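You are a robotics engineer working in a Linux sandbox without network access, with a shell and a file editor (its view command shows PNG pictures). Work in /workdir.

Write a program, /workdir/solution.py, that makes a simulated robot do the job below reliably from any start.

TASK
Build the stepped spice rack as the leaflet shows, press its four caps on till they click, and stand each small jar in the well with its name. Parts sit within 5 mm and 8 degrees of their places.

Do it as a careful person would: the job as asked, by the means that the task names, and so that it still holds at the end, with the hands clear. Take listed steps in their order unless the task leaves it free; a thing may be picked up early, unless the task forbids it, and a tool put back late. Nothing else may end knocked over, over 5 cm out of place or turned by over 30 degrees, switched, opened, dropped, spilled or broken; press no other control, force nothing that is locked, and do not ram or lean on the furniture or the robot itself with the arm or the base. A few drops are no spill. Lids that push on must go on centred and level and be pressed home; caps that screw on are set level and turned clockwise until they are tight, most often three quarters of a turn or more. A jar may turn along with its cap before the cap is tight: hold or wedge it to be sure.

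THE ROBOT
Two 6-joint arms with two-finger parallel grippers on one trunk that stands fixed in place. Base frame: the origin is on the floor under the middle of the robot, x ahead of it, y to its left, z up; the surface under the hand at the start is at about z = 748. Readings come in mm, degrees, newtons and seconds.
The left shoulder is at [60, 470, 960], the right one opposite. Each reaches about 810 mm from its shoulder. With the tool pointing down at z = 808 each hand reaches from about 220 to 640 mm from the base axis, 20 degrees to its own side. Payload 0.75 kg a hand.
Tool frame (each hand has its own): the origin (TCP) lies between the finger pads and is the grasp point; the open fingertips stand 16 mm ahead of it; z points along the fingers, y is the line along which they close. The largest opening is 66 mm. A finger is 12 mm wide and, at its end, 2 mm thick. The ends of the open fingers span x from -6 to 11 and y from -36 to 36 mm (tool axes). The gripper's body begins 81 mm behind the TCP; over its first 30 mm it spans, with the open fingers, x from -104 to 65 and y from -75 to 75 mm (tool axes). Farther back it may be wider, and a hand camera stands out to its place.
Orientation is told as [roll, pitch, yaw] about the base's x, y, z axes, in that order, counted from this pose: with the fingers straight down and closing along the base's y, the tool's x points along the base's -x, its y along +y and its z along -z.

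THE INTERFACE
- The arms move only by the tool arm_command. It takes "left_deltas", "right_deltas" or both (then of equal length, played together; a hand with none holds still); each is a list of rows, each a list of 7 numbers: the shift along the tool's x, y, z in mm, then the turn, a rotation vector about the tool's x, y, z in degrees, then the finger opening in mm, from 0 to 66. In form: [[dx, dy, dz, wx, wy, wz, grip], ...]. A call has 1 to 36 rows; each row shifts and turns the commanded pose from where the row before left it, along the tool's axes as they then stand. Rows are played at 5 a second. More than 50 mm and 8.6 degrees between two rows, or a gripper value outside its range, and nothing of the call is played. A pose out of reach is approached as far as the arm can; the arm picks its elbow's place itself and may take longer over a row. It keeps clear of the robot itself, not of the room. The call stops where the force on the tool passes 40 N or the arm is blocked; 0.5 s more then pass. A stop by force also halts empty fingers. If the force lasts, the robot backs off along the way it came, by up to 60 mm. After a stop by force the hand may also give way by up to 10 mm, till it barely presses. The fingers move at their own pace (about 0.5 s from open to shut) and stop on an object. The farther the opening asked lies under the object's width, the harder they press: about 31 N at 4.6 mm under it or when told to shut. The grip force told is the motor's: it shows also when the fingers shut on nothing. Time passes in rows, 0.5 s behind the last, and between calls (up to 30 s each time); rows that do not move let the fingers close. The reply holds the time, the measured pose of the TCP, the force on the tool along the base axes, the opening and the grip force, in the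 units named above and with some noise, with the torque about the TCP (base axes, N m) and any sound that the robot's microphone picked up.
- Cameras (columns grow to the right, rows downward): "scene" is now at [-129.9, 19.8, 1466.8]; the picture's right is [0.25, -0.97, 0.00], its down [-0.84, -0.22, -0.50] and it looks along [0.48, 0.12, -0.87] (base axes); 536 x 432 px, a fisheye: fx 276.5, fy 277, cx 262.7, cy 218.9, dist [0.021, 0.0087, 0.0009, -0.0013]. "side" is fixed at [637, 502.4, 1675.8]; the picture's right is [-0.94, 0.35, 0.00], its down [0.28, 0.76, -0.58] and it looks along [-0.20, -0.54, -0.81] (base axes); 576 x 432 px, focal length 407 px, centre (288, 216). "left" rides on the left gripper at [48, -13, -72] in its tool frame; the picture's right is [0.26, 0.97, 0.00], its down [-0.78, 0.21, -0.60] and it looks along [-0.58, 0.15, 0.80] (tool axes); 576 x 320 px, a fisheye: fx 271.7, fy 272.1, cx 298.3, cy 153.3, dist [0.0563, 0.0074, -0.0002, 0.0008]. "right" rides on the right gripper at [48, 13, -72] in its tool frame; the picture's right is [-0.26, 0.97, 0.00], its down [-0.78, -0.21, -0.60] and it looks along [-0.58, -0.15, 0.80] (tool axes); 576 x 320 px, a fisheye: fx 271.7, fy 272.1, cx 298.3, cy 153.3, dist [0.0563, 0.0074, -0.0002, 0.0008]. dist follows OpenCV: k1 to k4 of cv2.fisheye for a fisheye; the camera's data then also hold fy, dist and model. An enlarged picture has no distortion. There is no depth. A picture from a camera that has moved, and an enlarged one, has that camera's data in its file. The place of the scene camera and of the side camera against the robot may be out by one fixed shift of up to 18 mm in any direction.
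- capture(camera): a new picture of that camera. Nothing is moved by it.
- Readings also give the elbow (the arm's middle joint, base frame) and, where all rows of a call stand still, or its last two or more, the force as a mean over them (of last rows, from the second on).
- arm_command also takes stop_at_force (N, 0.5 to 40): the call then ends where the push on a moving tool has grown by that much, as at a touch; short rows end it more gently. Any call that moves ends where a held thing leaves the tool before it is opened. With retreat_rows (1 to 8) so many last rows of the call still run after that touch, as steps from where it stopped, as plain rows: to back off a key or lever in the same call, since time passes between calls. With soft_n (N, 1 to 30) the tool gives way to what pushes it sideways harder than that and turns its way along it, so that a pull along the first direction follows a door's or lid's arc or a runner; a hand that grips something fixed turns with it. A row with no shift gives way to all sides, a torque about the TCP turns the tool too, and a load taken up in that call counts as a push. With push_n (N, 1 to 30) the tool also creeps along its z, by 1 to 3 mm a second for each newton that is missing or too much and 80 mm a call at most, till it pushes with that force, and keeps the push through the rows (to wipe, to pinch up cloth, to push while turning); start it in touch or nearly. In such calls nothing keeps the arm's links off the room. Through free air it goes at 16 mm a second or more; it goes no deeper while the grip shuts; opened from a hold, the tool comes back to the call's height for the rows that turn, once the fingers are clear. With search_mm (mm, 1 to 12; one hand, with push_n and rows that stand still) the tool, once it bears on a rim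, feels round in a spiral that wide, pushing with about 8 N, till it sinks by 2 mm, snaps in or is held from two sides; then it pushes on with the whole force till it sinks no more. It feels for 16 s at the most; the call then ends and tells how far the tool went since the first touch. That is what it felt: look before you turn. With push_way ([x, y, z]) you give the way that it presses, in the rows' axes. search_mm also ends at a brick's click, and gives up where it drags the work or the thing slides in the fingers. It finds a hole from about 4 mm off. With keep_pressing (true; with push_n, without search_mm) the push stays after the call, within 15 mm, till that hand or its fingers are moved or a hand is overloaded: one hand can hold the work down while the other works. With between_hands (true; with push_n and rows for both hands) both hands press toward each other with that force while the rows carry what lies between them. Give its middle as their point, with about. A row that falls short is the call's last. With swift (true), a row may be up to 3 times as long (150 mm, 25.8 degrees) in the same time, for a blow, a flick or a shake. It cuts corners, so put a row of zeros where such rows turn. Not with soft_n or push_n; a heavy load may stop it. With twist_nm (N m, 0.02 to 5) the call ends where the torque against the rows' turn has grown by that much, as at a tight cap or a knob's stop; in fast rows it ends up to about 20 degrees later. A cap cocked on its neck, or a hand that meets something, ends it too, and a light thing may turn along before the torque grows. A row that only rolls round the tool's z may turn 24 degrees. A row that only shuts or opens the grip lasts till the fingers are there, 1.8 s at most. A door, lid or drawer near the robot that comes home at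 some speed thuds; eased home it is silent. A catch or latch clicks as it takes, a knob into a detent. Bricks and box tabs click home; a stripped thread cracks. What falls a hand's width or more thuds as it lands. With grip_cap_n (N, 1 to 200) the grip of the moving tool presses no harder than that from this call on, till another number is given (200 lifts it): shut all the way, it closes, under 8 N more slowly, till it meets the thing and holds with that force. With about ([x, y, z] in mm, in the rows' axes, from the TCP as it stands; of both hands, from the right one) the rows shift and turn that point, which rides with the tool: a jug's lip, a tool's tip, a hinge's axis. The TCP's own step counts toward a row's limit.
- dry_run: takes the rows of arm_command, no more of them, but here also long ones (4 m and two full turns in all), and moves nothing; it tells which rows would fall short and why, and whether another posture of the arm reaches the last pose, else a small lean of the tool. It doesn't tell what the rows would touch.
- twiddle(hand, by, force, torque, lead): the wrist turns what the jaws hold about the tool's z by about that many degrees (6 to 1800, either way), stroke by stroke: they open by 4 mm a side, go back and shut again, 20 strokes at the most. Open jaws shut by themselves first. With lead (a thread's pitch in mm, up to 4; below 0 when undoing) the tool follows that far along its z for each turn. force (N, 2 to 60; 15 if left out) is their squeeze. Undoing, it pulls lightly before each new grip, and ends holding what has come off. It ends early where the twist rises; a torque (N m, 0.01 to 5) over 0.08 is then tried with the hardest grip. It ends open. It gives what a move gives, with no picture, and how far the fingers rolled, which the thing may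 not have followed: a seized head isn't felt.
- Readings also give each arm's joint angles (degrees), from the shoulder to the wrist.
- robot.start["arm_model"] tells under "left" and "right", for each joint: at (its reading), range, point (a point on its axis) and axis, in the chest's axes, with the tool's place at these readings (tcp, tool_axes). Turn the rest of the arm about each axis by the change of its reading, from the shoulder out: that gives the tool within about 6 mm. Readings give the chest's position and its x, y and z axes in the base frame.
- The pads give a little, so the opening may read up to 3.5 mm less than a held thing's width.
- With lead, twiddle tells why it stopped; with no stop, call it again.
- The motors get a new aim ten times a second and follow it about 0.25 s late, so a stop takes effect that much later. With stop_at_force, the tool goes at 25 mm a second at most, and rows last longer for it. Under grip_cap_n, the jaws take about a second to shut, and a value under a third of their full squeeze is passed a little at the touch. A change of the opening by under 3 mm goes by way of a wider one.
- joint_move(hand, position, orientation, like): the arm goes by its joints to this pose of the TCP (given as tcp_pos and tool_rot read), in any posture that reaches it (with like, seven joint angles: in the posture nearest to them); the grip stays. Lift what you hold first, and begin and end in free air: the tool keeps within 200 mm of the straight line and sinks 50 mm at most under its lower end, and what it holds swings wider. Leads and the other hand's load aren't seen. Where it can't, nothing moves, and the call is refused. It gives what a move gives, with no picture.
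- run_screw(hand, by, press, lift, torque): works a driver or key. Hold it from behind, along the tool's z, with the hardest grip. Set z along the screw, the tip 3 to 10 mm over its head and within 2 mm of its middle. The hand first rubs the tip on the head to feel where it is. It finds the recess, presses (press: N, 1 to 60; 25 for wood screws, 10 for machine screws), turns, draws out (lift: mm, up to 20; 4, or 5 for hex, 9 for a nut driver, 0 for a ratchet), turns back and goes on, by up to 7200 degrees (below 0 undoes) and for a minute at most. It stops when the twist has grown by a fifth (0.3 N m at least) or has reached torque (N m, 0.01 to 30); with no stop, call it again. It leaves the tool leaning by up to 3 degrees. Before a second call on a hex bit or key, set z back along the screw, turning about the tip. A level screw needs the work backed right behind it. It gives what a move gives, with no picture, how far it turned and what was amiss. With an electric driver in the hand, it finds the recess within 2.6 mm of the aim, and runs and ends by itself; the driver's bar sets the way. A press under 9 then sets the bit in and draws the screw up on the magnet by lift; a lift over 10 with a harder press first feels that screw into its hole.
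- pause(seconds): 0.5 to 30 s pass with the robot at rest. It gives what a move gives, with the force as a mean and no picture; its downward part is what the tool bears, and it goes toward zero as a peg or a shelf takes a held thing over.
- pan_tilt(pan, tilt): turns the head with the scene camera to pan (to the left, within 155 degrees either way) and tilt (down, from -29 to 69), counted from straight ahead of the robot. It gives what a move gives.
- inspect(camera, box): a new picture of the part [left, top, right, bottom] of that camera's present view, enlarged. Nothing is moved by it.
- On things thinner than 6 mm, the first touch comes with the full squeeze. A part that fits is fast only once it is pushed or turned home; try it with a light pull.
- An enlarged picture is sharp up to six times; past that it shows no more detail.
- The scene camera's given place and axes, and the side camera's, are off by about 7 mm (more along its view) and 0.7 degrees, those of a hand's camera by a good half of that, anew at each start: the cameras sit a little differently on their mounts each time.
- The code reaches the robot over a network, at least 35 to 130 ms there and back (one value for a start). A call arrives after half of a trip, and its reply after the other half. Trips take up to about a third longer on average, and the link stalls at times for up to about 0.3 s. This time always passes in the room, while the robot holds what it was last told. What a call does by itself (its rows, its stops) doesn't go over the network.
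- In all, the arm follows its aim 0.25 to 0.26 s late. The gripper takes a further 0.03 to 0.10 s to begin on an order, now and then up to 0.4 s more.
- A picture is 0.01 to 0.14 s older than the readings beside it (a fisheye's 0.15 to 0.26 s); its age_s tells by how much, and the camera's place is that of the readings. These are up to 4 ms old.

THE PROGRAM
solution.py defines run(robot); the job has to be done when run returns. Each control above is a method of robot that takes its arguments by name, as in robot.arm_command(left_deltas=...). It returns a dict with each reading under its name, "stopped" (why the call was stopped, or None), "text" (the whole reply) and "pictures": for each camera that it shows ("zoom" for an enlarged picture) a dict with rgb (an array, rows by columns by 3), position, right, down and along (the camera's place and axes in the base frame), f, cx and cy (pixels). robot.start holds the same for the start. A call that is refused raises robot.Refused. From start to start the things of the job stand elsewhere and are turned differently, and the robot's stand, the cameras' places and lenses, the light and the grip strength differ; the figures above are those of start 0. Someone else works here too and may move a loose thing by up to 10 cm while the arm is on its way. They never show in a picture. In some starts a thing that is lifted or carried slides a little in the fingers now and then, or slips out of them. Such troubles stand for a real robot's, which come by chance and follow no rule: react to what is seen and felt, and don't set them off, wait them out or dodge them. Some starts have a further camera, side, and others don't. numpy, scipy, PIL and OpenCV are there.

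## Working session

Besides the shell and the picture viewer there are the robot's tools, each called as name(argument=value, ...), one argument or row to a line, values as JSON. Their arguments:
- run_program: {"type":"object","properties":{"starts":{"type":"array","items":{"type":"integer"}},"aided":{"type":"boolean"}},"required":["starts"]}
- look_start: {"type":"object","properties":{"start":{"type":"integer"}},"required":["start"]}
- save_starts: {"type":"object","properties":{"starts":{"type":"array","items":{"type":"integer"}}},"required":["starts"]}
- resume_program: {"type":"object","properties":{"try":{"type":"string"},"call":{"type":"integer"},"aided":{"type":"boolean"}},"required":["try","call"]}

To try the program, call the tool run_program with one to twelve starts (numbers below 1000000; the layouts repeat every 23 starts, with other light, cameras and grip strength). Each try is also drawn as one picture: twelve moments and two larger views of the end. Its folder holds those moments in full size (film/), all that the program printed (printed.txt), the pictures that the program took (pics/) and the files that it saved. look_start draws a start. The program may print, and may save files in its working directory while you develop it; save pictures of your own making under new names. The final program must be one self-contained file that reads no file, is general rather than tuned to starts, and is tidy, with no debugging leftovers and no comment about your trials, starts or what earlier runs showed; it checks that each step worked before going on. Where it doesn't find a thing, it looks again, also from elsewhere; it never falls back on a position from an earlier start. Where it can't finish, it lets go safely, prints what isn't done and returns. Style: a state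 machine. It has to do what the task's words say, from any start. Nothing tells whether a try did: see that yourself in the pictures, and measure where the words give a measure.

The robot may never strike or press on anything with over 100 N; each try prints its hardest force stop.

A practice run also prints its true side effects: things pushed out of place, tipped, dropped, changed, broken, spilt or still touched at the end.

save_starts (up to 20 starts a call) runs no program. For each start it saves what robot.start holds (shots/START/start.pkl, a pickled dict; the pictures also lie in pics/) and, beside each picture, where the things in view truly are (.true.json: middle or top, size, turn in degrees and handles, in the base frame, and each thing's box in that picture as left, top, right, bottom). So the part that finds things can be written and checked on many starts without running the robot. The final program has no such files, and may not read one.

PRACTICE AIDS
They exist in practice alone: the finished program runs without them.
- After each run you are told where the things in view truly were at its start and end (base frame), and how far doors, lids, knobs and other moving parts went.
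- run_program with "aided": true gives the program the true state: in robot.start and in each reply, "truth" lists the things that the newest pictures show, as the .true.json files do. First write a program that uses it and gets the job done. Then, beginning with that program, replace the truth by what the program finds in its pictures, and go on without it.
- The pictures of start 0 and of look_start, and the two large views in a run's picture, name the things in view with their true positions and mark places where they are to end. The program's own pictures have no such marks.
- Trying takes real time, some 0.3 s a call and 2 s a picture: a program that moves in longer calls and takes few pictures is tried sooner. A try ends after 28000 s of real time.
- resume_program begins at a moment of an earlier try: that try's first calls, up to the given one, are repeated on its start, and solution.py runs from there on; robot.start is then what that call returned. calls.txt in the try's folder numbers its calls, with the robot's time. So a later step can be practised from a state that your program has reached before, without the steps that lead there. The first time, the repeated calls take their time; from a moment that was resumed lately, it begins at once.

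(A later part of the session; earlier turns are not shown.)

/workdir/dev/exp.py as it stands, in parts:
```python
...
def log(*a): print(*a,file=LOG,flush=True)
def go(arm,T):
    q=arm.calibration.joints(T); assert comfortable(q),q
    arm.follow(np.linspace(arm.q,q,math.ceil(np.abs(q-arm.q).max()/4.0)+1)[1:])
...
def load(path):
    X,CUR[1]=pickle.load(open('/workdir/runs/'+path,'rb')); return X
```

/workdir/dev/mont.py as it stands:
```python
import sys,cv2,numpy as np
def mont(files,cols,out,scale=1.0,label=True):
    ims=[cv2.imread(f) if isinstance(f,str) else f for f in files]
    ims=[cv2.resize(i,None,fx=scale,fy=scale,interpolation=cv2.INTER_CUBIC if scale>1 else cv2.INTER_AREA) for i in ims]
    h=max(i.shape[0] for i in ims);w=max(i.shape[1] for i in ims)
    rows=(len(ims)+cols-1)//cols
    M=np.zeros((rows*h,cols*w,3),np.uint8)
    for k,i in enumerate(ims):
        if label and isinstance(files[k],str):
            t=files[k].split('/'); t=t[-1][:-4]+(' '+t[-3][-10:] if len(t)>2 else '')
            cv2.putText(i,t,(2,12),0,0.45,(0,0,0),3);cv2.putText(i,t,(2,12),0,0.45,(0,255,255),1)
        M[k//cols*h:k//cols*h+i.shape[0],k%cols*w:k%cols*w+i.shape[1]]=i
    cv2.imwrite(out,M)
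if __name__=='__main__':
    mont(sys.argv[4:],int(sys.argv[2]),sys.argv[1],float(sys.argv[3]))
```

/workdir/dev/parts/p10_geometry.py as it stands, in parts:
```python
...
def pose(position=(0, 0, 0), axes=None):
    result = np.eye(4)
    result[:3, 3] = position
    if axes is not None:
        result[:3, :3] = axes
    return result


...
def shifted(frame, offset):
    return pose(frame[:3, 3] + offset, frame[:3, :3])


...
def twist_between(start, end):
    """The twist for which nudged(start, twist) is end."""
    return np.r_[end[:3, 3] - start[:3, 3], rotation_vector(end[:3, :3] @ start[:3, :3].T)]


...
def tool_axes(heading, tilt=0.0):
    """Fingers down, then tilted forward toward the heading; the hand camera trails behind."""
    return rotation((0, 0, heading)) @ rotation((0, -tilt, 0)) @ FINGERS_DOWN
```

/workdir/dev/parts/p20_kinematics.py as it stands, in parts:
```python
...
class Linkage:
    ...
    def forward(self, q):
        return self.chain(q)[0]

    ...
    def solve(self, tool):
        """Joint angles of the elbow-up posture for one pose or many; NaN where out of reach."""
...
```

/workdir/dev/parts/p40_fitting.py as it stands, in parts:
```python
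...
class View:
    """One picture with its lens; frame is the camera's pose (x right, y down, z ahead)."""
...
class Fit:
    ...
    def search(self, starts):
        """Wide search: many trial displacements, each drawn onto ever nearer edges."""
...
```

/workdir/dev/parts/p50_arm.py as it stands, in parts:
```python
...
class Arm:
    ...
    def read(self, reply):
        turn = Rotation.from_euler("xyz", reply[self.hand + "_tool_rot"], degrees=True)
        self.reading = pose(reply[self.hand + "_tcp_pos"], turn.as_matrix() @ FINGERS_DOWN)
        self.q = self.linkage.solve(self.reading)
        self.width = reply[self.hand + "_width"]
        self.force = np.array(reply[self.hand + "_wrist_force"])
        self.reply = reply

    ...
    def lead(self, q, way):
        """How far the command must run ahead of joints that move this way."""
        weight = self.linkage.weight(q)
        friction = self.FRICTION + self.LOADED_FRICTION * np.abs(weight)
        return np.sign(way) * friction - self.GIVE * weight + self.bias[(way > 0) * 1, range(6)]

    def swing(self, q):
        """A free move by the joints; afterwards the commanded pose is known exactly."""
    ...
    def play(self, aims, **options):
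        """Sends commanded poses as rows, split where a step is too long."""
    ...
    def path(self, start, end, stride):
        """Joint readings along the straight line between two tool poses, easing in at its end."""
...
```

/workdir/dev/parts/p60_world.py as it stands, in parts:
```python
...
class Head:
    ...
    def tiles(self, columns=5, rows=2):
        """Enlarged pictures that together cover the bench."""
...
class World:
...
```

View /workdir/v/a.png

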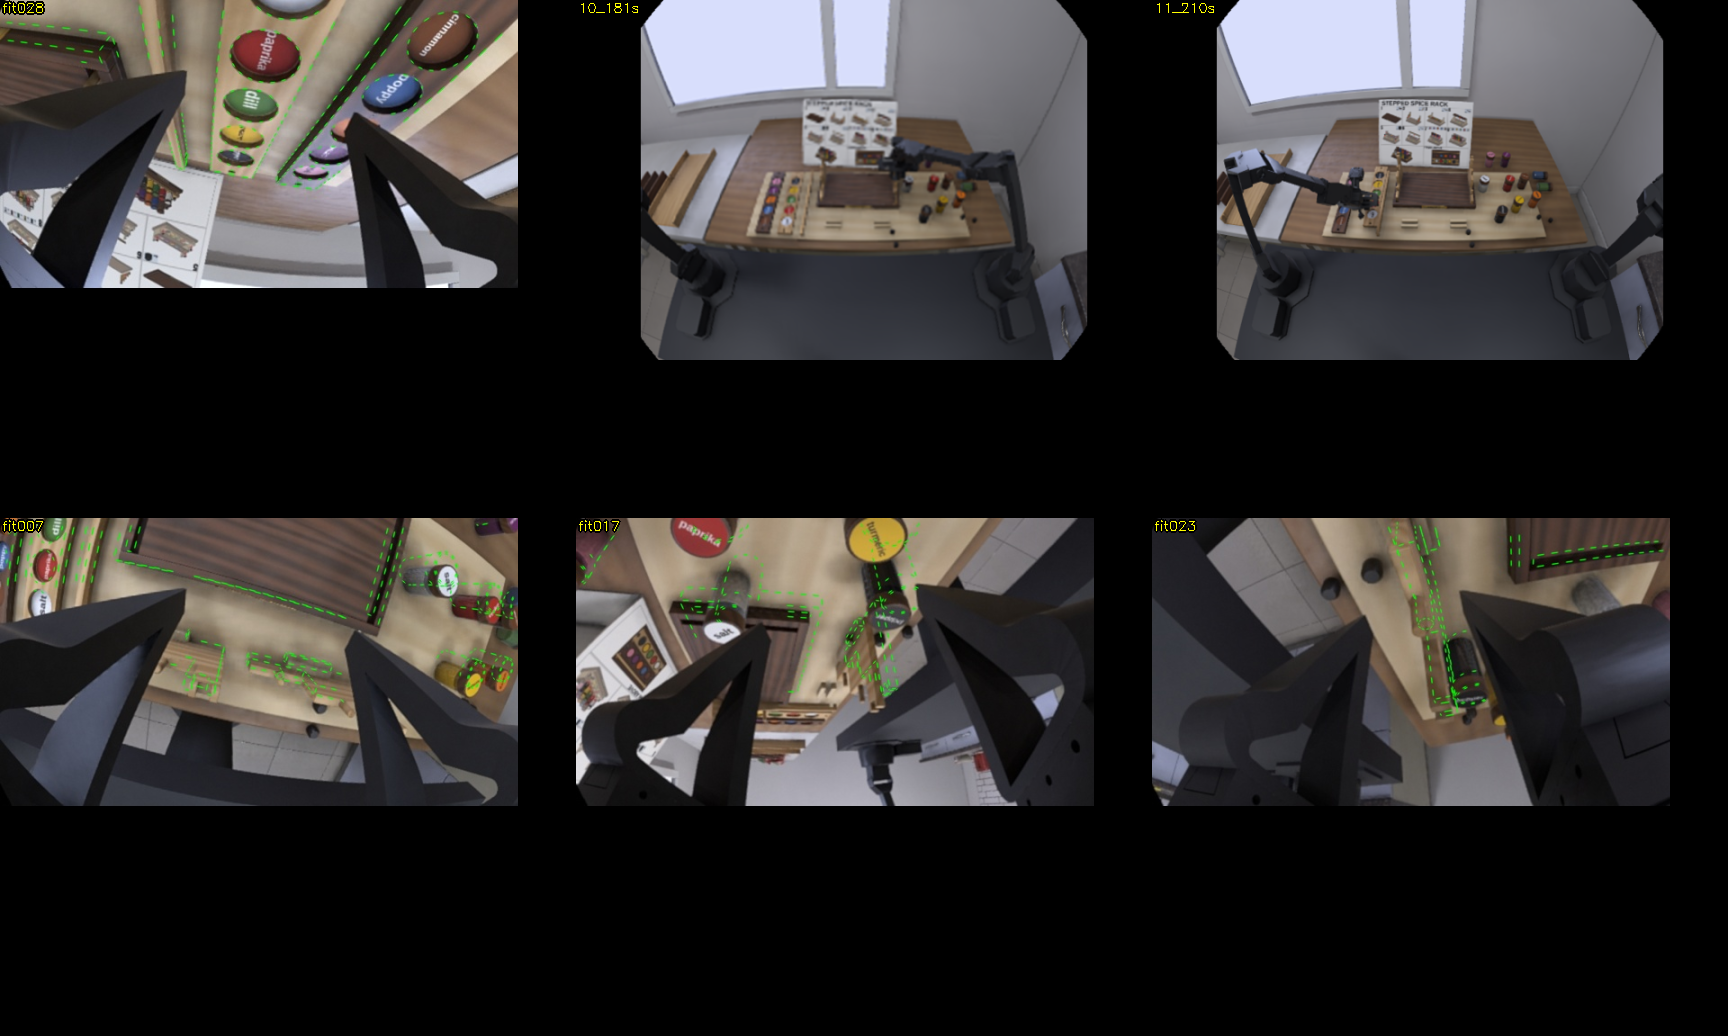

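View /workdir/v/b.png

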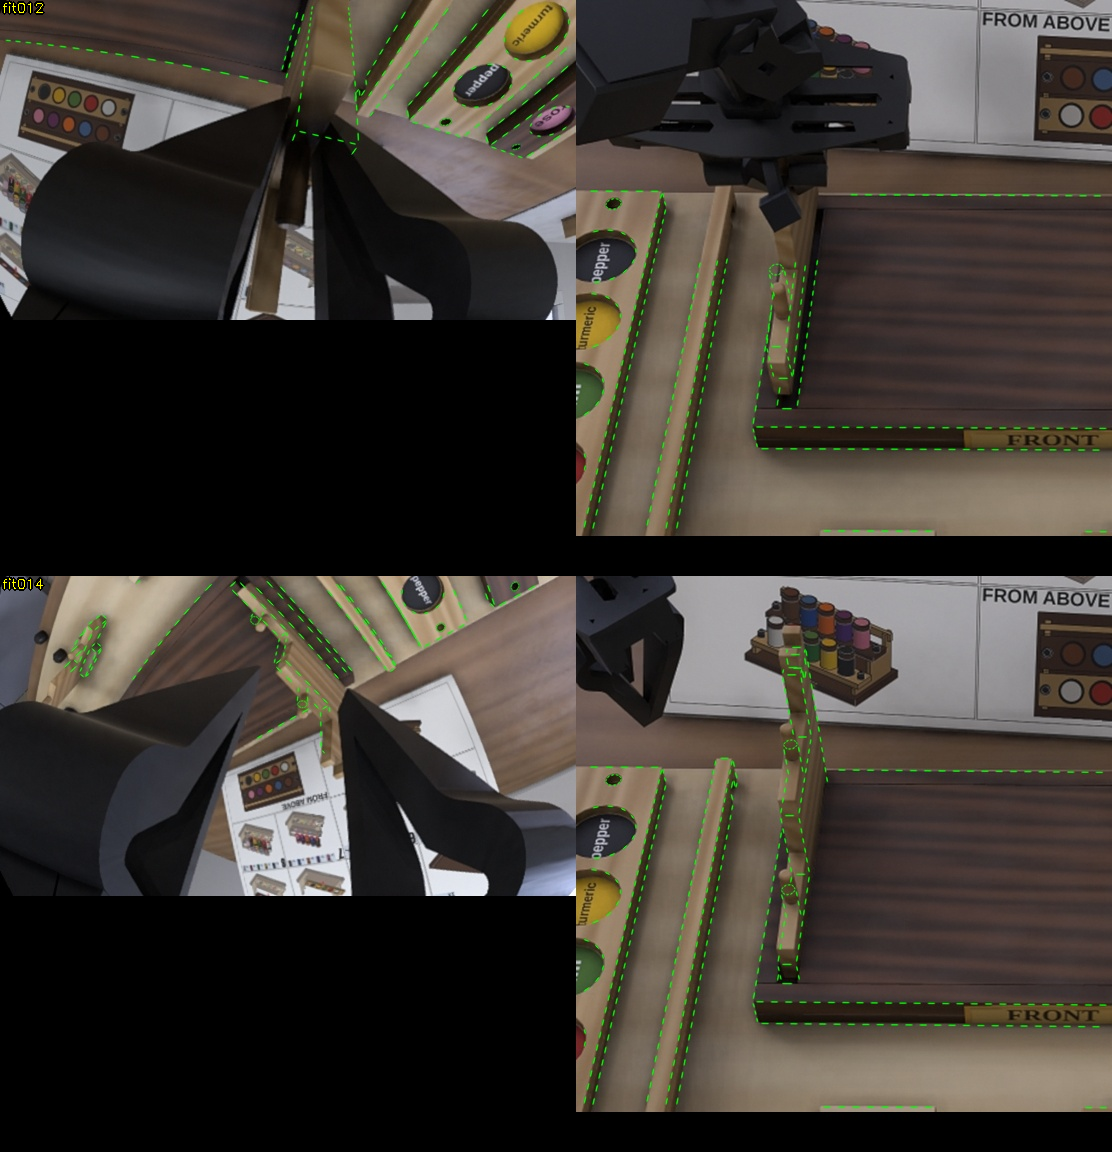

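```bash
cd /workdir
grep ' cal ' runs/018_start13/log.txt; cd runs/018_start13;  python3 ../../dev/mont.py ../../v/a.png 3 1 fit015.jpg fit016.jpg fit018.jpg fit002.jpg fit003.jpg fit011.jpg; python3 -c "
import cv2
a=cv2.imread('../../v/a.png'); print(a.shape)
ims=[cv2.imread('fit%03d.jpg'%k) for k in (15,16,18,2)]
import numpy as np
b=cv2.imread('fit011.jpg')[:536]
top=np.vstack([np.hstack([i[:320] for i in ims[:2]]),np.hstack([i[:320] for i in ims[2:]])])
cv2.imwrite('../../v/a.png',np.vstack([top,np.pad(b,((0,0),(0,1152-b.shape[1]),(0,0)))]))"
```

```text
2 cal sup 0.92 227 [-0.09 -3.   -4.13 -1.11  1.19  1.73]
3 cal sup 0.91 229 [-4.17 -0.81 -1.47  0.24 -0.79 -0.69]
4 cal sup 0.91 267 [ 4.46  2.57  1.31 -0.65  1.05  1.29]
5 cal sup 0.92 219 [ 2.2  -1.16 -1.89  0.08  0.4   0.16]
6 cal sup 0.96 301 [ 0.54  1.86  0.1   0.32  0.34 -0.74]
7 cal sup 0.48 182 [0. 0. 0. 0. 0. 0.]
8 cal sup 0.84 289 [ 0.24 -3.63  1.25  0.63 -0.27  0.92]
9 cal sup 0.92 217 [ 0.79 -2.75 -0.91 -0.17 -0.37 -1.95]
15 cal sup 0.88 147 [ 5.22 -4.98  9.1   1.66  2.32 -0.13]
16 cal sup 0.72 87 [-5.18  4.44 -1.01  0.81  0.   -0.58]
17 cal sup 0.43 84 [0. 0. 0. 0. 0. 0.]
18 cal sup 0.75 254 [-4.52 -5.12 -2.72 -1.35 -0.    1.82]
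19 cal sup 0.36 68 [0. 0. 0. 0. 0. 0.]
20 cal sup 0.38 104 [0. 0. 0. 0. 0. 0.]
21 cal sup 0.41 83 [0. 0. 0. 0. 0. 0.]
22 cal sup 0.55 117 [0. 0. 0. 0. 0. 0.]
(1152, 3336, 3)
```

View /workdir/v/a.png

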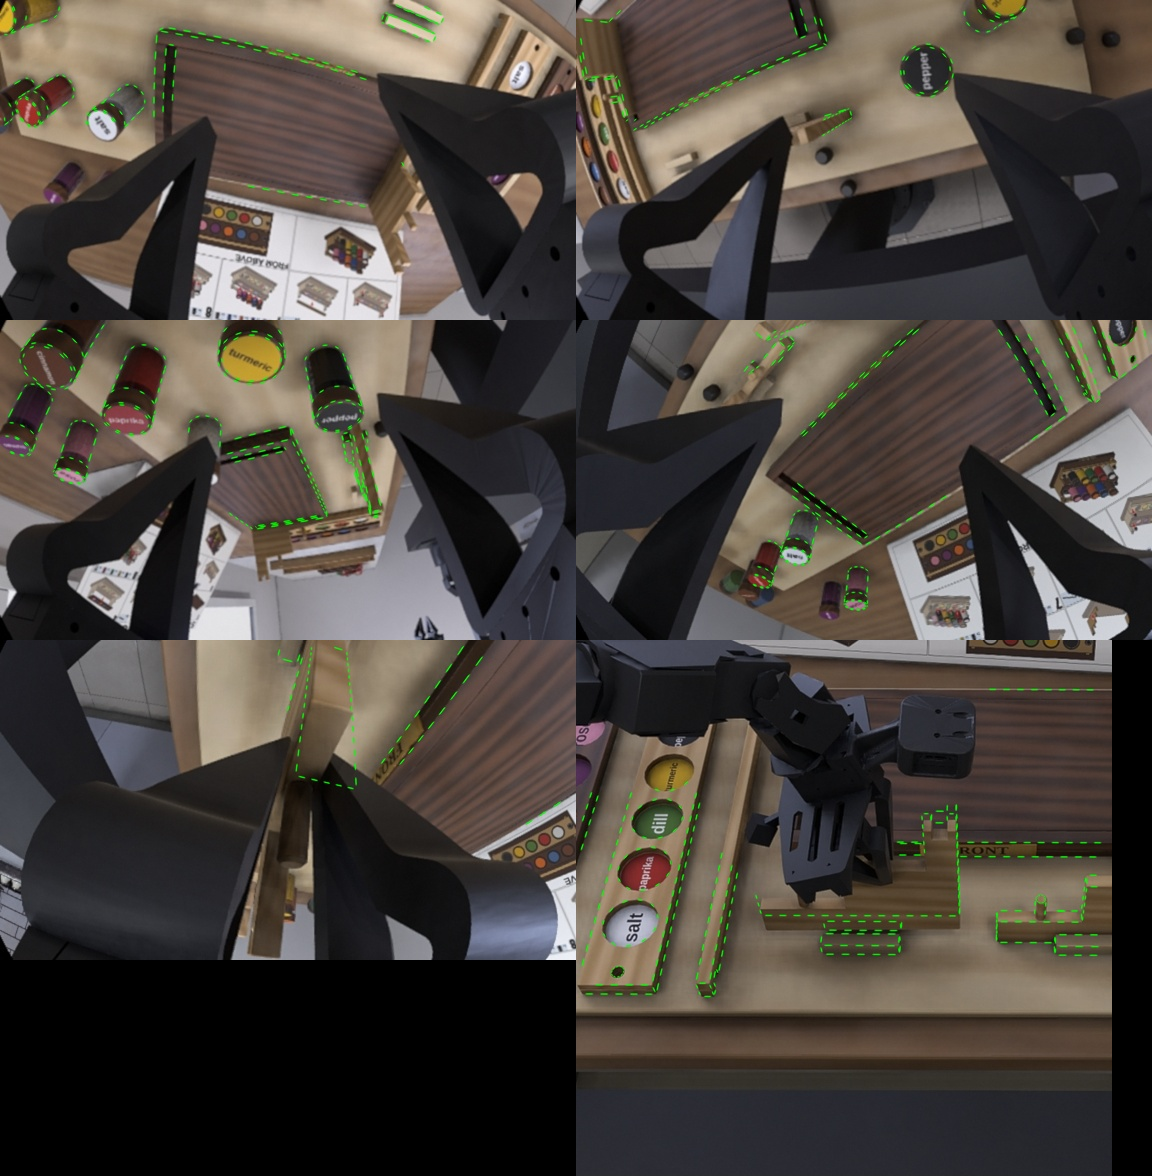

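```bash
cd /workdir; for s in 0 3 13; do python3 - <<E
import json,glob
A=[json.load(open(f)) for f in sorted(glob.glob('runs/018_start$s/pics/*_left.json')+glob.glob('runs/018_start$s/pics/*_right.json'))]
print([a.get('age_s') for a in A])
E
sed -n 22,40p runs/018_start$s/calls.txt | tr '\n' ';'; echo; done; cat runs/018_start13/pics/0*_left.json | tail -1 | cut -c1-600; grep ' cal ' runs/018_start0/log.txt runs/018_start3/log.txt | cut -d: -f2
```

```text
[0.223, 0.225, 0.201, 0.225, 0.203, 0.216, 0.224, 0.22, 0.21, 0.201, 0.206, 0.22, 0.203, 0.212, 0.208, 0.206, 0.215, 0.206, 0.226, 0.234, 0.217, 0.206, 0.22, 0.209, 0.219, 0.219, 0.211, 0.228, 0.22, 0.203]
22 12.3 s inspect;23 12.4 s inspect;24 30.9 s arm_command;25 34.1 s arm_command;26 34.2 s capture;27 42.4 s arm_command;28 42.5 s capture;29 46.7 s arm_command;30 46.8 s capture;31 52.4 s arm_command;32 52.5 s capture;33 56.8 s arm_command;34 56.9 s capture;35 60.2 s arm_command;36 60.3 s capture;37 65.1 s arm_command;38 65.2 s capture;39 73.1 s arm_command;40 73.2 s capture;
[0.167, 0.214, 0.16, 0.188, 0.164, 0.163, 0.175, 0.185, 0.163, 0.16, 0.182, 0.188, 0.182, 0.188, 0.191, 0.209, 0.198, 0.208, 0.189, 0.198, 0.207, 0.194, 0.199, 0.19, 0.214, 0.197, 0.204, 0.193, 0.187, 0.173]
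22 16.3 s inspect;23 16.4 s inspect;24 31.5 s arm_command;25 33.8 s arm_command;26 34.0 s capture;27 40.4 s arm_command;28 40.5 s capture;29 46.2 s arm_command;30 46.5 s capture;31 49.8 s arm_command;32 50.0 s capture;33 53.6 s arm_command;34 53.8 s capture;35 62.0 s arm_command;36 63.5 s arm_command;37 63.6 s capture;38 67.5 s arm_command;39 67.7 s capture;40 70.2 s arm_command;
[0.23, 0.239, 0.252, 0.22, 0.223, 0.239, 0.235, 0.244, 0.238, 0.228, 0.228, 0.235, 0.228, 0.247, 0.246, 0.247, 0.237, 0.222, 0.224, 0.234, 0.243, 0.225, 0.24, 0.232, 0.237, 0.234, 0.245, 0.233, 0.23]
22 14.7 s inspect;23 14.7 s inspect;24 27.1 s arm_command;25 30.4 s arm_command;26 30.4 s capture;27 36.7 s arm_command;28 36.7 s capture;29 42.8 s arm_command;30 42.9 s capture;31 51.0 s arm_command;32 53.4 s arm_command;33 53.4 s capture;34 58.2 s arm_command;35 58.2 s capture;36 63.5 s arm_command;37 63.5 s capture;38 65.7 s arm_command;39 65.7 s capture;40 68.7 s arm_command;
{"position": [304.0, 6.0, 1044.3], "right": [-0.2516, 0.9677, 0.0171], "down": [0.7825, 0.1931, 0.592], "along": [0.5696, 0.1624, -0.8058], "f": 271.7, "cx": 298.3, "cy": 153.3, "fy": 272.1, "dist": [0.0563, 0.0074, -0.0002, 0.0008], "model": "fisheye", "age_s": 0.23}{"position": [369.9, 69.8, 1039.8], "right": [0.7077, 0.7066, 0.0002], "down": [0.568, -0.5691, 0.5946], "along": [0.4202, -0.4207, -0.804], "f": 271.7, "cx": 298.3, "cy": 153.3, "fy": 272.1, "dist": [0.0563, 0.0074, -0.0002, 0.0008], "model": "fisheye", "age_s": 0.252}{"position": [371.5, 235.5, 1038.6], "right": [-0.7189, -0.686
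2 cal sup 0.85 301 [-1.23  1.62 -0.34  1.3   1.09 -0.47]
3 cal sup 0.90 269 [ 3.75  4.94  0.5   0.28 -0.74  0.75]
4 cal sup 0.89 242 [ 1.28  0.66  0.46  0.27 -0.09  0.69]
5 cal sup 0.88 296 [ 4.39 -1.76  1.41  0.31 -0.52 -0.95]
6 cal sup 0.78 315 [ 0.15  0.98 -0.15 -0.63  0.08  0.21]
7 cal sup 0.90 218 [ 0.67 -1.54  0.39  0.43  0.31 -0.47]
8 cal sup 0.78 316 [ 0.05  1.17  0.21 -0.28  0.06  0.76]
9 cal sup 0.88 234 [-1.21 -1.07  0.39  0.42  0.03  0.28]
15 cal sup 0.85 207 [ 1.35 -0.18 -2.85 -0.11  0.36  1.42]
16 cal sup 0.83 126 [-1.6  -3.43 -0.57 -0.23  0.36 -0.73]
17 cal sup 0.76 149 [ 0.1   2.82  0.49 -0.51  0.29  0.75]
18 cal sup 0.88 218 [-2.98 -2.1  -0.18 -0.15  0.43 -0.06]
19 cal sup 0.87 270 [ 0.46  1.71 -2.   -0.22 -0.38  0.47]
20 cal sup 0.87 195 [ 2.87 -1.89 -1.18 -0.18 -0.1  -0.66]
21 cal sup 0.73 196 [ 0.38 -0.95  0.79  0.1   0.28 -0.15]
22 cal sup 0.86 205 [ 0.76  5.17  2.39 -0.3  -0.59  0.59]
2 cal sup 0.89 182 [-0.54  1.63  0.21 -0.91  0.32  5.01]
3 cal sup 0.82 220 [ 7.78 -7.46  1.07 -0.11  0.24  0.03]
4 cal sup 0.85 155 [ 0.18 -0.05 -0.33  0.29 -0.44  0.26]
5 cal sup 0.89 232 [ 0.21  1.12 -0.44  0.31  0.12  0.2 ]
6 cal sup 0.78 277 [ 1.6  -1.37 -0.41 -0.01  0.27 -0.13]
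7 cal sup 0.87 254 [ 0.81 -0.36  0.96  0.27  0.15 -0.2 ]
8 cal sup 0.82 247 [ 0.59  0.08 -0.68 -0.04 -0.19  0.09]
9 cal sup 0.87 292 [-0.9  -0.47 -0.03 -0.    0.43 -0.  ]
15 cal sup 0.69 227 [-0.64 -3.35  2.07  2.34  1.02  0.33]
16 cal sup 0.71 147 [ 5.79 -0.83  0.25 -0.12  0.43  0.  ]
17 cal sup 0.66 179 [-2.18  0.8   0.89 -1.   -0.16  0.59]
18 cal sup 0.77 259 [ 0.91 -1.33  2.5   0.42 -0.06  0.04]
19 cal sup 0.73 237 [-0.83 -0.55  1.11  0.4  -0.92  0.34]
20 cal sup 0.73 176 [ 0.04  0.04 -0.05 -0.03  0.01 -0.18]
21 cal sup 0.71 266 [-0.96  0.02  0.28  0.27  0.19 -0.41]
22 cal sup 0.69 144 [-1.26  0.2   0.57 -0.38 -0.32  0.15]
```

```bash
cd /workdir; cat > solution.py <<'E'
import sys,os; sys.path.insert(0,'/workdir/dev')
from exp import *
START=int(os.getcwd().split('start')[-1])
def survey(robot):
    W=World(robot)
    for a in W.arms: a.swing(a.linkage.solve(pose((150,720*a.side,1100),tool_axes(60*a.side))))
    time.sleep(.5)
    W.head.wide=View(robot.capture(camera='scene')['pictures']['scene'])
    V=W.head.tiles()
    for v in V+[W.head.wide]: v.tone=None
    pickle.dump((W.head.wide,V,[(a.q,a.linkage) for a in W.arms]),open('tiles.pkl','wb'))
    return W
def run(robot):
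    W=survey(robot)
    if START not in (11,12,14,15): return
    a=W.arms[START%2]; D=[]
    rng=np.random.default_rng(START)
    go(a,pose((400,250*a.side,1050),tool_axes(-20*a.side)))
    for n,(p,h,t) in enumerate((((520,100,930),0,20),((480,20,930),-90,25),((420,130,930),-40,0),((500,140,930),-45,10))):
        T=pose((p[0],p[1]*a.side,p[2]),tool_axes(h*a.side,t)); qg=a.linkage.solve(T)
        up=a.linkage.solve(shifted(T,[0,0,14]))-qg
        sg=np.where(np.abs(up)>.1,np.sign(up),1.0)
        back=sg*np.maximum(np.abs(up),[.5,.8,.8,1.2,1.2,1.2])
        go(a,shifted(T,[0,0,40])); corr=np.zeros(6)
        for k in range(7):
            l0=a.lead(qg+back,back); l1=a.lead(qg,-back)+corr
            sh=(.5,.1,0) if n%2 else (.7,.45,.25,.1,0)
            a.play([a.linkage.forward(qg+back+l0)]*3+[a.linkage.forward(qg+back*s+l1) for s in sh])
            e0=twist_between(T,a.reading); a.read(robot.pause(seconds=.5)); e=a.q-qg; e1=twist_between(T,a.reading)
            if k==6: a.read(robot.pause(seconds=3))
            log(n,k,'q',e,'tw',e1[:3],'settle',(e1-e0)[:3],'' if k<6 else (twist_between(T,a.reading)-e1)[:3])
            if k>=1: corr-=.7*e
E
```

```text
(no output)
```

run_program(
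  starts=[11,12,14,15,16,19,20],
)

```text
start 11: the program ran to its end; ended at 132 s after 80 calls; force stops 0; side effects: none; picture: runs/019_start11/film.png
truly, at the start (base frame, mm): spice rack plinth middle [544.0, 90.0, 770.0], turned -90.0 degrees; stepped side middle [380.0, 180.0, 822.0], turned 180.0 degrees; stepped side middle [379.0, 1.0, 822.0], turned 180.0 degrees; small salt jar middle [362.0, -247.0, 795.0], turned 109.0 degrees; small paprika jar middle [377.0, -389.0, 783.0], turned -8.0 degrees; small dill jar middle [345.0, -146.0, 795.0], turned -155.0 degrees; small turmeric jar middle [696.0, -167.0, 783.0], turned -135.0 degrees; small pepper jar middle [620.0, -150.0, 795.0], turned 50.0 degrees; light jar shelf middle [450.0, 377.0, 767.0], turned -170.0 degrees; small cinnamon jar middle [408.0, -172.0, 795.0], turned 173.0 degrees; small poppy jar middle [494.0, -388.0, 783.0], turned 4.0 degrees; small curry jar middle [511.0, -289.0, 795.0], turned 163.0 degrees; small sumac jar middle [675.0, -315.0, 783.0], turned 45.0 degrees; small rose jar middle [595.0, -306.0, 795.0], turned -8.0 degrees; dark jar shelf middle [447.0, 536.0, 763.0], turned -177.0 degrees; notched rail middle [486.0, 293.0, 770.0], turned 0.0 degrees
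truly, at the end (base frame, mm): spice rack plinth middle [544.0, 90.0, 770.0], turned -90.0 degrees; stepped side middle [380.0, 180.0, 822.0], turned 180.0 degrees; stepped side middle [379.0, 1.0, 822.0], turned 180.0 degrees; small salt jar middle [362.0, -247.0, 795.0], turned 109.0 degrees; small paprika jar middle [377.0, -389.0, 783.0], turned -8.0 degrees; small dill jar middle [345.0, -146.0, 795.0], turned -155.0 degrees; small turmeric jar middle [696.0, -167.0, 783.0], turned -135.0 degrees; small pepper jar middle [620.0, -150.0, 795.0], turned 50.0 degrees; light jar shelf middle [450.0, 377.0, 767.0], turned -170.0 degrees; small cinnamon jar middle [408.0, -172.0, 795.0], turned 173.0 degrees; small poppy jar middle [494.0, -388.0, 783.0], turned 4.0 degrees; small curry jar middle [511.0, -289.0, 795.0], turned 163.0 degrees; small sumac jar middle [675.0, -315.0, 783.0], turned 45.0 degrees; small rose jar middle [595.0, -306.0, 795.0], turned -8.0 degrees; dark jar shelf middle [447.0, 536.0, 763.0], turned -177.0 degrees; notched rail middle [486.0, 293.0, 770.0], turned 0.0 degrees

start 12: the program ran to its end; ended at 130 s after 80 calls; force stops 0; side effects: none; picture: runs/019_start12/film.png
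truly, at the start (base frame, mm): spice rack plinth middle [618.0, 96.0, 770.0], turned 96.0 degrees; stepped side middle [435.0, 180.0, 822.0], turned -180.0 degrees; stepped side middle [435.0, 0.0, 822.0], turned -180.0 degrees; small salt jar middle [360.0, -379.0, 783.0], turned 97.0 degrees; small paprika jar middle [421.0, -378.0, 783.0], turned 14.0 degrees; small dill jar middle [399.0, -224.0, 795.0], turned 131.0 degrees; small turmeric jar middle [486.0, -303.0, 795.0], turned -82.0 degrees; small pepper jar middle [474.0, -195.0, 795.0], turned 28.0 degrees; light jar shelf middle [540.0, 360.0, 767.0], turned 0.0 degrees; small cinnamon jar middle [695.0, -370.0, 783.0], turned 81.0 degrees; small poppy jar middle [602.0, -271.0, 795.0], turned -18.0 degrees; small curry jar middle [686.0, -306.0, 795.0], turned -78.0 degrees; small sumac jar middle [581.0, -372.0, 783.0], turned 119.0 degrees; small rose jar middle [387.0, -310.0, 795.0], turned -29.0 degrees; dark jar shelf middle [540.0, 450.0, 767.0], turned 0.0 degrees; notched rail middle [540.0, 293.0, 770.0], turned 0.0 degrees
truly, at the end (base frame, mm): spice rack plinth middle [618.0, 96.0, 770.0], turned 96.0 degrees; stepped side middle [435.0, 180.0, 822.0], turned -180.0 degrees; stepped side middle [435.0, 0.0, 822.0], turned -180.0 degrees; small salt jar middle [360.0, -379.0, 783.0], turned 97.0 degrees; small paprika jar middle [421.0, -378.0, 783.0], turned 14.0 degrees; small dill jar middle [399.0, -224.0, 795.0], turned 131.0 degrees; small turmeric jar middle [486.0, -303.0, 795.0], turned -82.0 degrees; small pepper jar middle [474.0, -195.0, 795.0], turned 28.0 degrees; light jar shelf middle [540.0, 360.0, 767.0], turned 0.0 degrees; small cinnamon jar middle [695.0,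 -370.0, 783.0], turned 81.0 degrees; small poppy jar middle [602.0, -271.0, 795.0], turned -18.0 degrees; small curry jar middle [686.0, -306.0, 795.0], turned -78.0 degrees; small sumac jar middle [581.0, -372.0, 783.0], turned 119.0 degrees; small rose jar middle [387.0, -310.0, 795.0], turned -29.0 degrees; dark jar shelf middle [540.0, 450.0, 767.0], turned 0.0 degrees; notched rail middle [540.0, 293.0, 770.0], turned 0.0 degrees

start 14: the program ran to its end; ended at 132 s after 80 calls; force stops 0; side effects: none; picture: runs/019_start14/film.png
truly, at the start (base frame, mm): spice rack plinth middle [591.0, 95.0, 770.0], turned -90.0 degrees; stepped side middle [425.0, 184.0, 822.0], turned -180.0 degrees; stepped side middle [427.0, 4.0, 822.0], turned -180.0 degrees; small salt jar middle [727.0, -295.0, 783.0], turned 106.0 degrees; small paprika jar middle [402.0, -320.0, 795.0], turned -135.0 degrees; small dill jar middle [499.0, -382.0, 783.0], turned -5.0 degrees; small turmeric jar middle [544.0, -112.0, 795.0], turned 131.0 degrees; small pepper jar middle [541.0, -192.0, 795.0], turned 100.0 degrees; light jar shelf middle [529.0, 364.0, 767.0], turned 0.0 degrees; small cinnamon jar middle [635.0, -123.0, 795.0], turned 117.0 degrees; small poppy jar middle [584.0, -269.0, 795.0], turned 139.0 degrees; small curry jar middle [511.0, -272.0, 795.0], turned -52.0 degrees; small sumac jar middle [586.0, -392.0, 783.0], turned 128.0 degrees; small rose jar middle [761.0, -189.0, 783.0], turned 91.0 degrees; dark jar shelf middle [606.0, 518.0, 767.0], turned 155.0 degrees; notched rail middle [530.0, 297.0, 770.0], turned 0.0 degrees
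truly, at the end (base frame, mm): spice rack plinth middle [591.0, 95.0, 770.0], turned -90.0 degrees; stepped side middle [425.0, 184.0, 822.0], turned -180.0 degrees; stepped side middle [427.0, 4.0, 822.0], turned -180.0 degrees; small salt jar middle [727.0, -295.0, 783.0], turned 106.0 degrees; small paprika jar middle [402.0, -320.0, 795.0], turned -135.0 degrees; small dill jar middle [499.0, -382.0, 783.0], turned -5.0 degrees; small turmeric jar middle [544.0, -112.0, 795.0], turned 131.0 degrees; small pepper jar middle [541.0, -192.0, 795.0], turned 100.0 degrees; light jar shelf middle [529.0, 364.0, 767.0], turned 0.0 degrees; small cinnamon jar middle [635.0, -123.0, 795.0], turned 117.0 degrees; small poppy jar middle [584.0, -269.0, 795.0], turned 139.0 degrees; small curry jar middle [511.0, -272.0, 795.0], turned -52.0 degrees; small sumac jar middle [586.0, -392.0, 783.0], turned 128.0 degrees; small rose jar middle [761.0, -189.0, 783.0], turned 91.0 degrees; dark jar shelf middle [606.0, 518.0, 767.0], turned 155.0 degrees; notched rail middle [530.0, 297.0, 770.0], turned 0.0 degrees

start 15: the program ran to its end; ended at 136 s after 80 calls; force stops 0; side effects: none; picture: runs/019_start15/film.png
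truly, at the start (base frame, mm): spice rack plinth middle [490.0, 99.0, 770.0], turned 85.0 degrees; stepped side middle [335.0, 180.0, 822.0], turned 180.0 degrees; stepped side middle [335.0, 0.0, 822.0], turned 180.0 degrees; small salt jar middle [641.0, -318.0, 783.0], turned 11.0 degrees; small paprika jar middle [566.0, -362.0, 783.0], turned 136.0 degrees; small dill jar middle [353.0, -126.0, 795.0], turned 2.0 degrees; small turmeric jar middle [672.0, -178.0, 768.0], turned 92.0 degrees; small pepper jar middle [494.0, -297.0, 795.0], turned 101.0 degrees; light jar shelf middle [440.0, 360.0, 767.0], turned 0.0 degrees; small cinnamon jar middle [542.0, -200.0, 795.0], turned 37.0 degrees; small poppy jar middle [490.0, -125.0, 795.0], turned -105.0 degrees; small curry jar middle [395.0, -296.0, 795.0], turned 32.0 degrees; small sumac jar middle [570.0, -278.0, 795.0], turned -81.0 degrees; small rose jar middle [333.0, -373.0, 783.0], turned -179.0 degrees; dark jar shelf middle [511.0, 452.0, 767.0], turned 177.0 degrees; notched rail middle [440.0, 293.0, 770.0], turned 0.0 degrees
truly, at the end (base frame, mm): spice rack plinth middle [490.0, 99.0, 770.0], turned 85.0 degrees; stepped side middle [335.0, 180.0, 822.0], turned 180.0 degrees; stepped side middle [335.0, 0.0, 822.0], turned 180.0 degrees; small salt jar middle [641.0, -318.0, 783.0], turned 11.0 degrees; small paprika jar middle [566.0, -362.0, 783.0], turned 136.0 degrees; small dill jar middle [353.0, -126.0, 795.0], turned 2.0 degrees; small turmeric jar middle [672.0, -178.0, 768.0], turned 92.0 degrees; small pepper jar middle [494.0, -297.0, 795.0], turned 101.0 degrees; light jar shelf middle [440.0, 360.0, 767.0], turned 0.0 degrees; small cinnamon jar middle [542.0, -200.0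, 795.0], turned 37.0 degrees; small poppy jar middle [490.0, -125.0, 795.0], turned -105.0 degrees; small curry jar middle [395.0, -296.0, 795.0], turned 32.0 degrees; small sumac jar middle [570.0, -278.0, 795.0], turned -81.0 degrees; small rose jar middle [333.0, -373.0, 783.0], turned -179.0 degrees; dark jar shelf middle [511.0, 452.0, 767.0], turned 177.0 degrees; notched rail middle [440.0, 293.0, 770.0], turned 0.0 degrees

start 16: the program ran to its end; ended at 10 s after 15 calls; force stops 0; side effects: none; picture: runs/019_start16/film.png
truly, at the start (base frame, mm): spice rack plinth middle [600.0, 40.0, 770.0], turned -90.0 degrees; stepped side middle [435.0, 130.0, 822.0], turned -180.0 degrees; stepped side middle [435.0, -50.0, 822.0], turned -180.0 degrees; small salt jar middle [476.0, -185.0, 795.0], turned 118.0 degrees; small paprika jar middle [606.0, -427.0, 783.0], turned 134.0 degrees; small dill jar middle [516.0, -312.0, 795.0], turned -76.0 degrees; small turmeric jar middle [644.0, -228.0, 795.0], turned 1.0 degrees; small pepper jar middle [584.0, -314.0, 795.0], turned -84.0 degrees; light jar shelf middle [540.0, 310.0, 767.0], turned 0.0 degrees; small cinnamon jar middle [745.0, -235.0, 783.0], turned -35.0 degrees; small poppy jar middle [372.0, -438.0, 783.0], turned -121.0 degrees; small curry jar middle [509.0, -373.0, 795.0], turned 96.0 degrees; small sumac jar middle [701.0, -386.0, 795.0], turned -20.0 degrees; small rose jar middle [536.0, -435.0, 783.0], turned -151.0 degrees; dark jar shelf middle [540.0, 400.0, 767.0], turned 0.0 degrees; notched rail middle [540.0, 243.0, 770.0], turned 0.0 degrees
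truly, at the end (base frame, mm): spice rack plinth middle [600.0, 40.0, 770.0], turned -90.0 degrees; stepped side middle [435.0, 130.0, 822.0], turned -180.0 degrees; stepped side middle [435.0, -50.0, 822.0], turned -180.0 degrees; small salt jar middle [476.0, -185.0, 795.0], turned 118.0 degrees; small paprika jar middle [606.0, -427.0, 783.0], turned 134.0 degrees; small dill jar middle [516.0, -312.0, 795.0], turned -76.0 degrees; small turmeric jar middle [644.0, -228.0, 795.0], turned 1.0 degrees; small pepper jar middle [584.0, -314.0, 795.0], turned -84.0 degrees; light jar shelf middle [540.0, 310.0, 767.0], turned 0.0 degrees; small cinnamon jar middle [745.0, -235.0, 783.0], turned -35.0 degrees; small poppy jar middle [372.0, -438.0, 783.0], turned -121.0 degrees; small curry jar middle [509.0, -373.0, 795.0], turned 96.0 degrees; small sumac jar middle [701.0, -386.0, 795.0], turned -20.0 degrees; small rose jar middle [536.0, -435.0, 783.0], turned -151.0 degrees; dark jar shelf middle [540.0, 400.0, 767.0], turned 0.0 degrees; notched rail middle [540.0, 243.0, 770.0], turned 0.0 degrees

start 19: the program ran to its end; ended at 10 s after 15 calls; force stops 0; side effects: none; picture: runs/019_start19/film.png
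truly, at the start (base frame, mm): spice rack plinth middle [606.0, 76.0, 770.0], turned -92.0 degrees; stepped side middle [443.0, 171.0, 822.0], turned 178.0 degrees; stepped side middle [438.0, -9.0, 822.0], turned 178.0 degrees; small salt jar middle [462.0, -410.0, 768.0], turned -2.0 degrees; small paprika jar middle [595.0, -422.0, 783.0], turned 116.0 degrees; small dill jar middle [557.0, -148.0, 795.0], turned 115.0 degrees; small turmeric jar middle [533.0, -417.0, 783.0], turned 178.0 degrees; small pepper jar middle [451.0, -286.0, 795.0], turned -142.0 degrees; light jar shelf middle [553.0, 348.0, 767.0], turned -2.0 degrees; small cinnamon jar middle [393.0, -206.0, 795.0], turned -12.0 degrees; small poppy jar middle [671.0, -381.0, 783.0], turned 146.0 degrees; small curry jar middle [533.0, -224.0, 795.0], turned 128.0 degrees; small sumac jar middle [687.0, -235.0, 795.0], turned 2.0 degrees; small rose jar middle [372.0, -137.0, 795.0], turned -9.0 degrees; dark jar shelf middle [581.0, 502.0, 767.0], turned -171.0 degrees; notched rail middle [552.0, 281.0, 770.0], turned -2.0 degrees
truly, at the end (base frame, mm): spice rack plinth middle [606.0, 76.0, 770.0], turned -92.0 degrees; stepped side middle [443.0, 171.0, 822.0], turned 178.0 degrees; stepped side middle [438.0, -9.0, 822.0], turned 178.0 degrees; small salt jar middle [462.0, -410.0, 768.0], turned -2.0 degrees; small paprika jar middle [595.0, -422.0, 783.0], turned 116.0 degrees; small dill jar middle [557.0, -148.0, 795.0], turned 115.0 degrees; small turmeric jar middle [533.0, -417.0, 783.0], turned 178.0 degrees; small pepper jar middle [451.0, -286.0, 795.0], turned -142.0 degrees; light jar shelf middle [553.0, 348.0, 767.0], turned -2.0 degrees; small cinnamon jar middle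 [393.0, -206.0, 795.0], turned -12.0 degrees; small poppy jar middle [671.0, -381.0, 783.0], turned 146.0 degrees; small curry jar middle [533.0, -224.0, 795.0], turned 128.0 degrees; small sumac jar middle [687.0, -235.0, 795.0], turned 2.0 degrees; small rose jar middle [372.0, -137.0, 795.0], turned -9.0 degrees; dark jar shelf middle [581.0, 502.0, 767.0], turned -171.0 degrees; notched rail middle [552.0, 281.0, 770.0], turned -2.0 degrees

start 20: the program ran to its end; ended at 11 s after 15 calls; force stops 0; side effects: none; picture: runs/019_start20/film.png
truly, at the start (base frame, mm): spice rack plinth middle [500.0, -10.0, 770.0], turned -90.0 degrees; stepped side middle [335.0, 80.0, 822.0], turned -180.0 degrees; stepped side middle [335.0, -100.0, 822.0], turned -180.0 degrees; small salt jar middle [289.0, -82.0, 795.0], turned -104.0 degrees; small paprika jar middle [500.0, -306.0, 795.0], turned -84.0 degrees; small dill jar middle [275.0, -227.0, 795.0], turned -68.0 degrees; small turmeric jar middle [424.0, -234.0, 795.0], turned 46.0 degrees; small pepper jar middle [332.0, -315.0, 795.0], turned -10.0 degrees; light jar shelf middle [546.0, 274.0, 767.0], turned 178.0 degrees; small cinnamon jar middle [650.0, -376.0, 783.0], turned 56.0 degrees; small poppy jar middle [668.0, -300.0, 783.0], turned 104.0 degrees; small curry jar middle [472.0, -382.0, 795.0], turned -17.0 degrees; small sumac jar middle [279.0, -480.0, 783.0], turned -136.0 degrees; small rose jar middle [551.0, -437.0, 795.0], turned 177.0 degrees; dark jar shelf middle [412.0, 410.0, 767.0], turned 178.0 degrees; notched rail middle [424.0, 195.0, 770.0], turned -178.0 degrees
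truly, at the end (base frame, mm): spice rack plinth middle [500.0, -10.0, 770.0], turned -90.0 degrees; stepped side middle [335.0, 80.0, 822.0], turned -180.0 degrees; stepped side middle [335.0, -100.0, 822.0], turned -180.0 degrees; small salt jar middle [289.0, -82.0, 795.0], turned -104.0 degrees; small paprika jar middle [500.0, -306.0, 795.0], turned -84.0 degrees; small dill jar middle [275.0, -227.0, 795.0], turned -68.0 degrees; small turmeric jar middle [424.0, -234.0, 795.0], turned 46.0 degrees; small pepper jar middle [332.0, -315.0, 795.0], turned -10.0 degrees; light jar shelf middle [546.0, 274.0, 767.0], turned 178.0 degrees; small cinnamon jar middle [650.0, -376.0, 783.0], turned 56.0 degrees; small poppy jar middle [668.0, -300.0, 783.0], turned 104.0 degrees; small curry jar middle [472.0, -382.0, 795.0], turned -17.0 degrees; small sumac jar middle [279.0, -480.0, 783.0], turned -136.0 degrees; small rose jar middle [551.0, -437.0, 795.0], turned 177.0 degrees; dark jar shelf middle [412.0, 410.0, 767.0], turned 178.0 degrees; notched rail middle [424.0, 195.0, 770.0], turned -178.0 degrees
```

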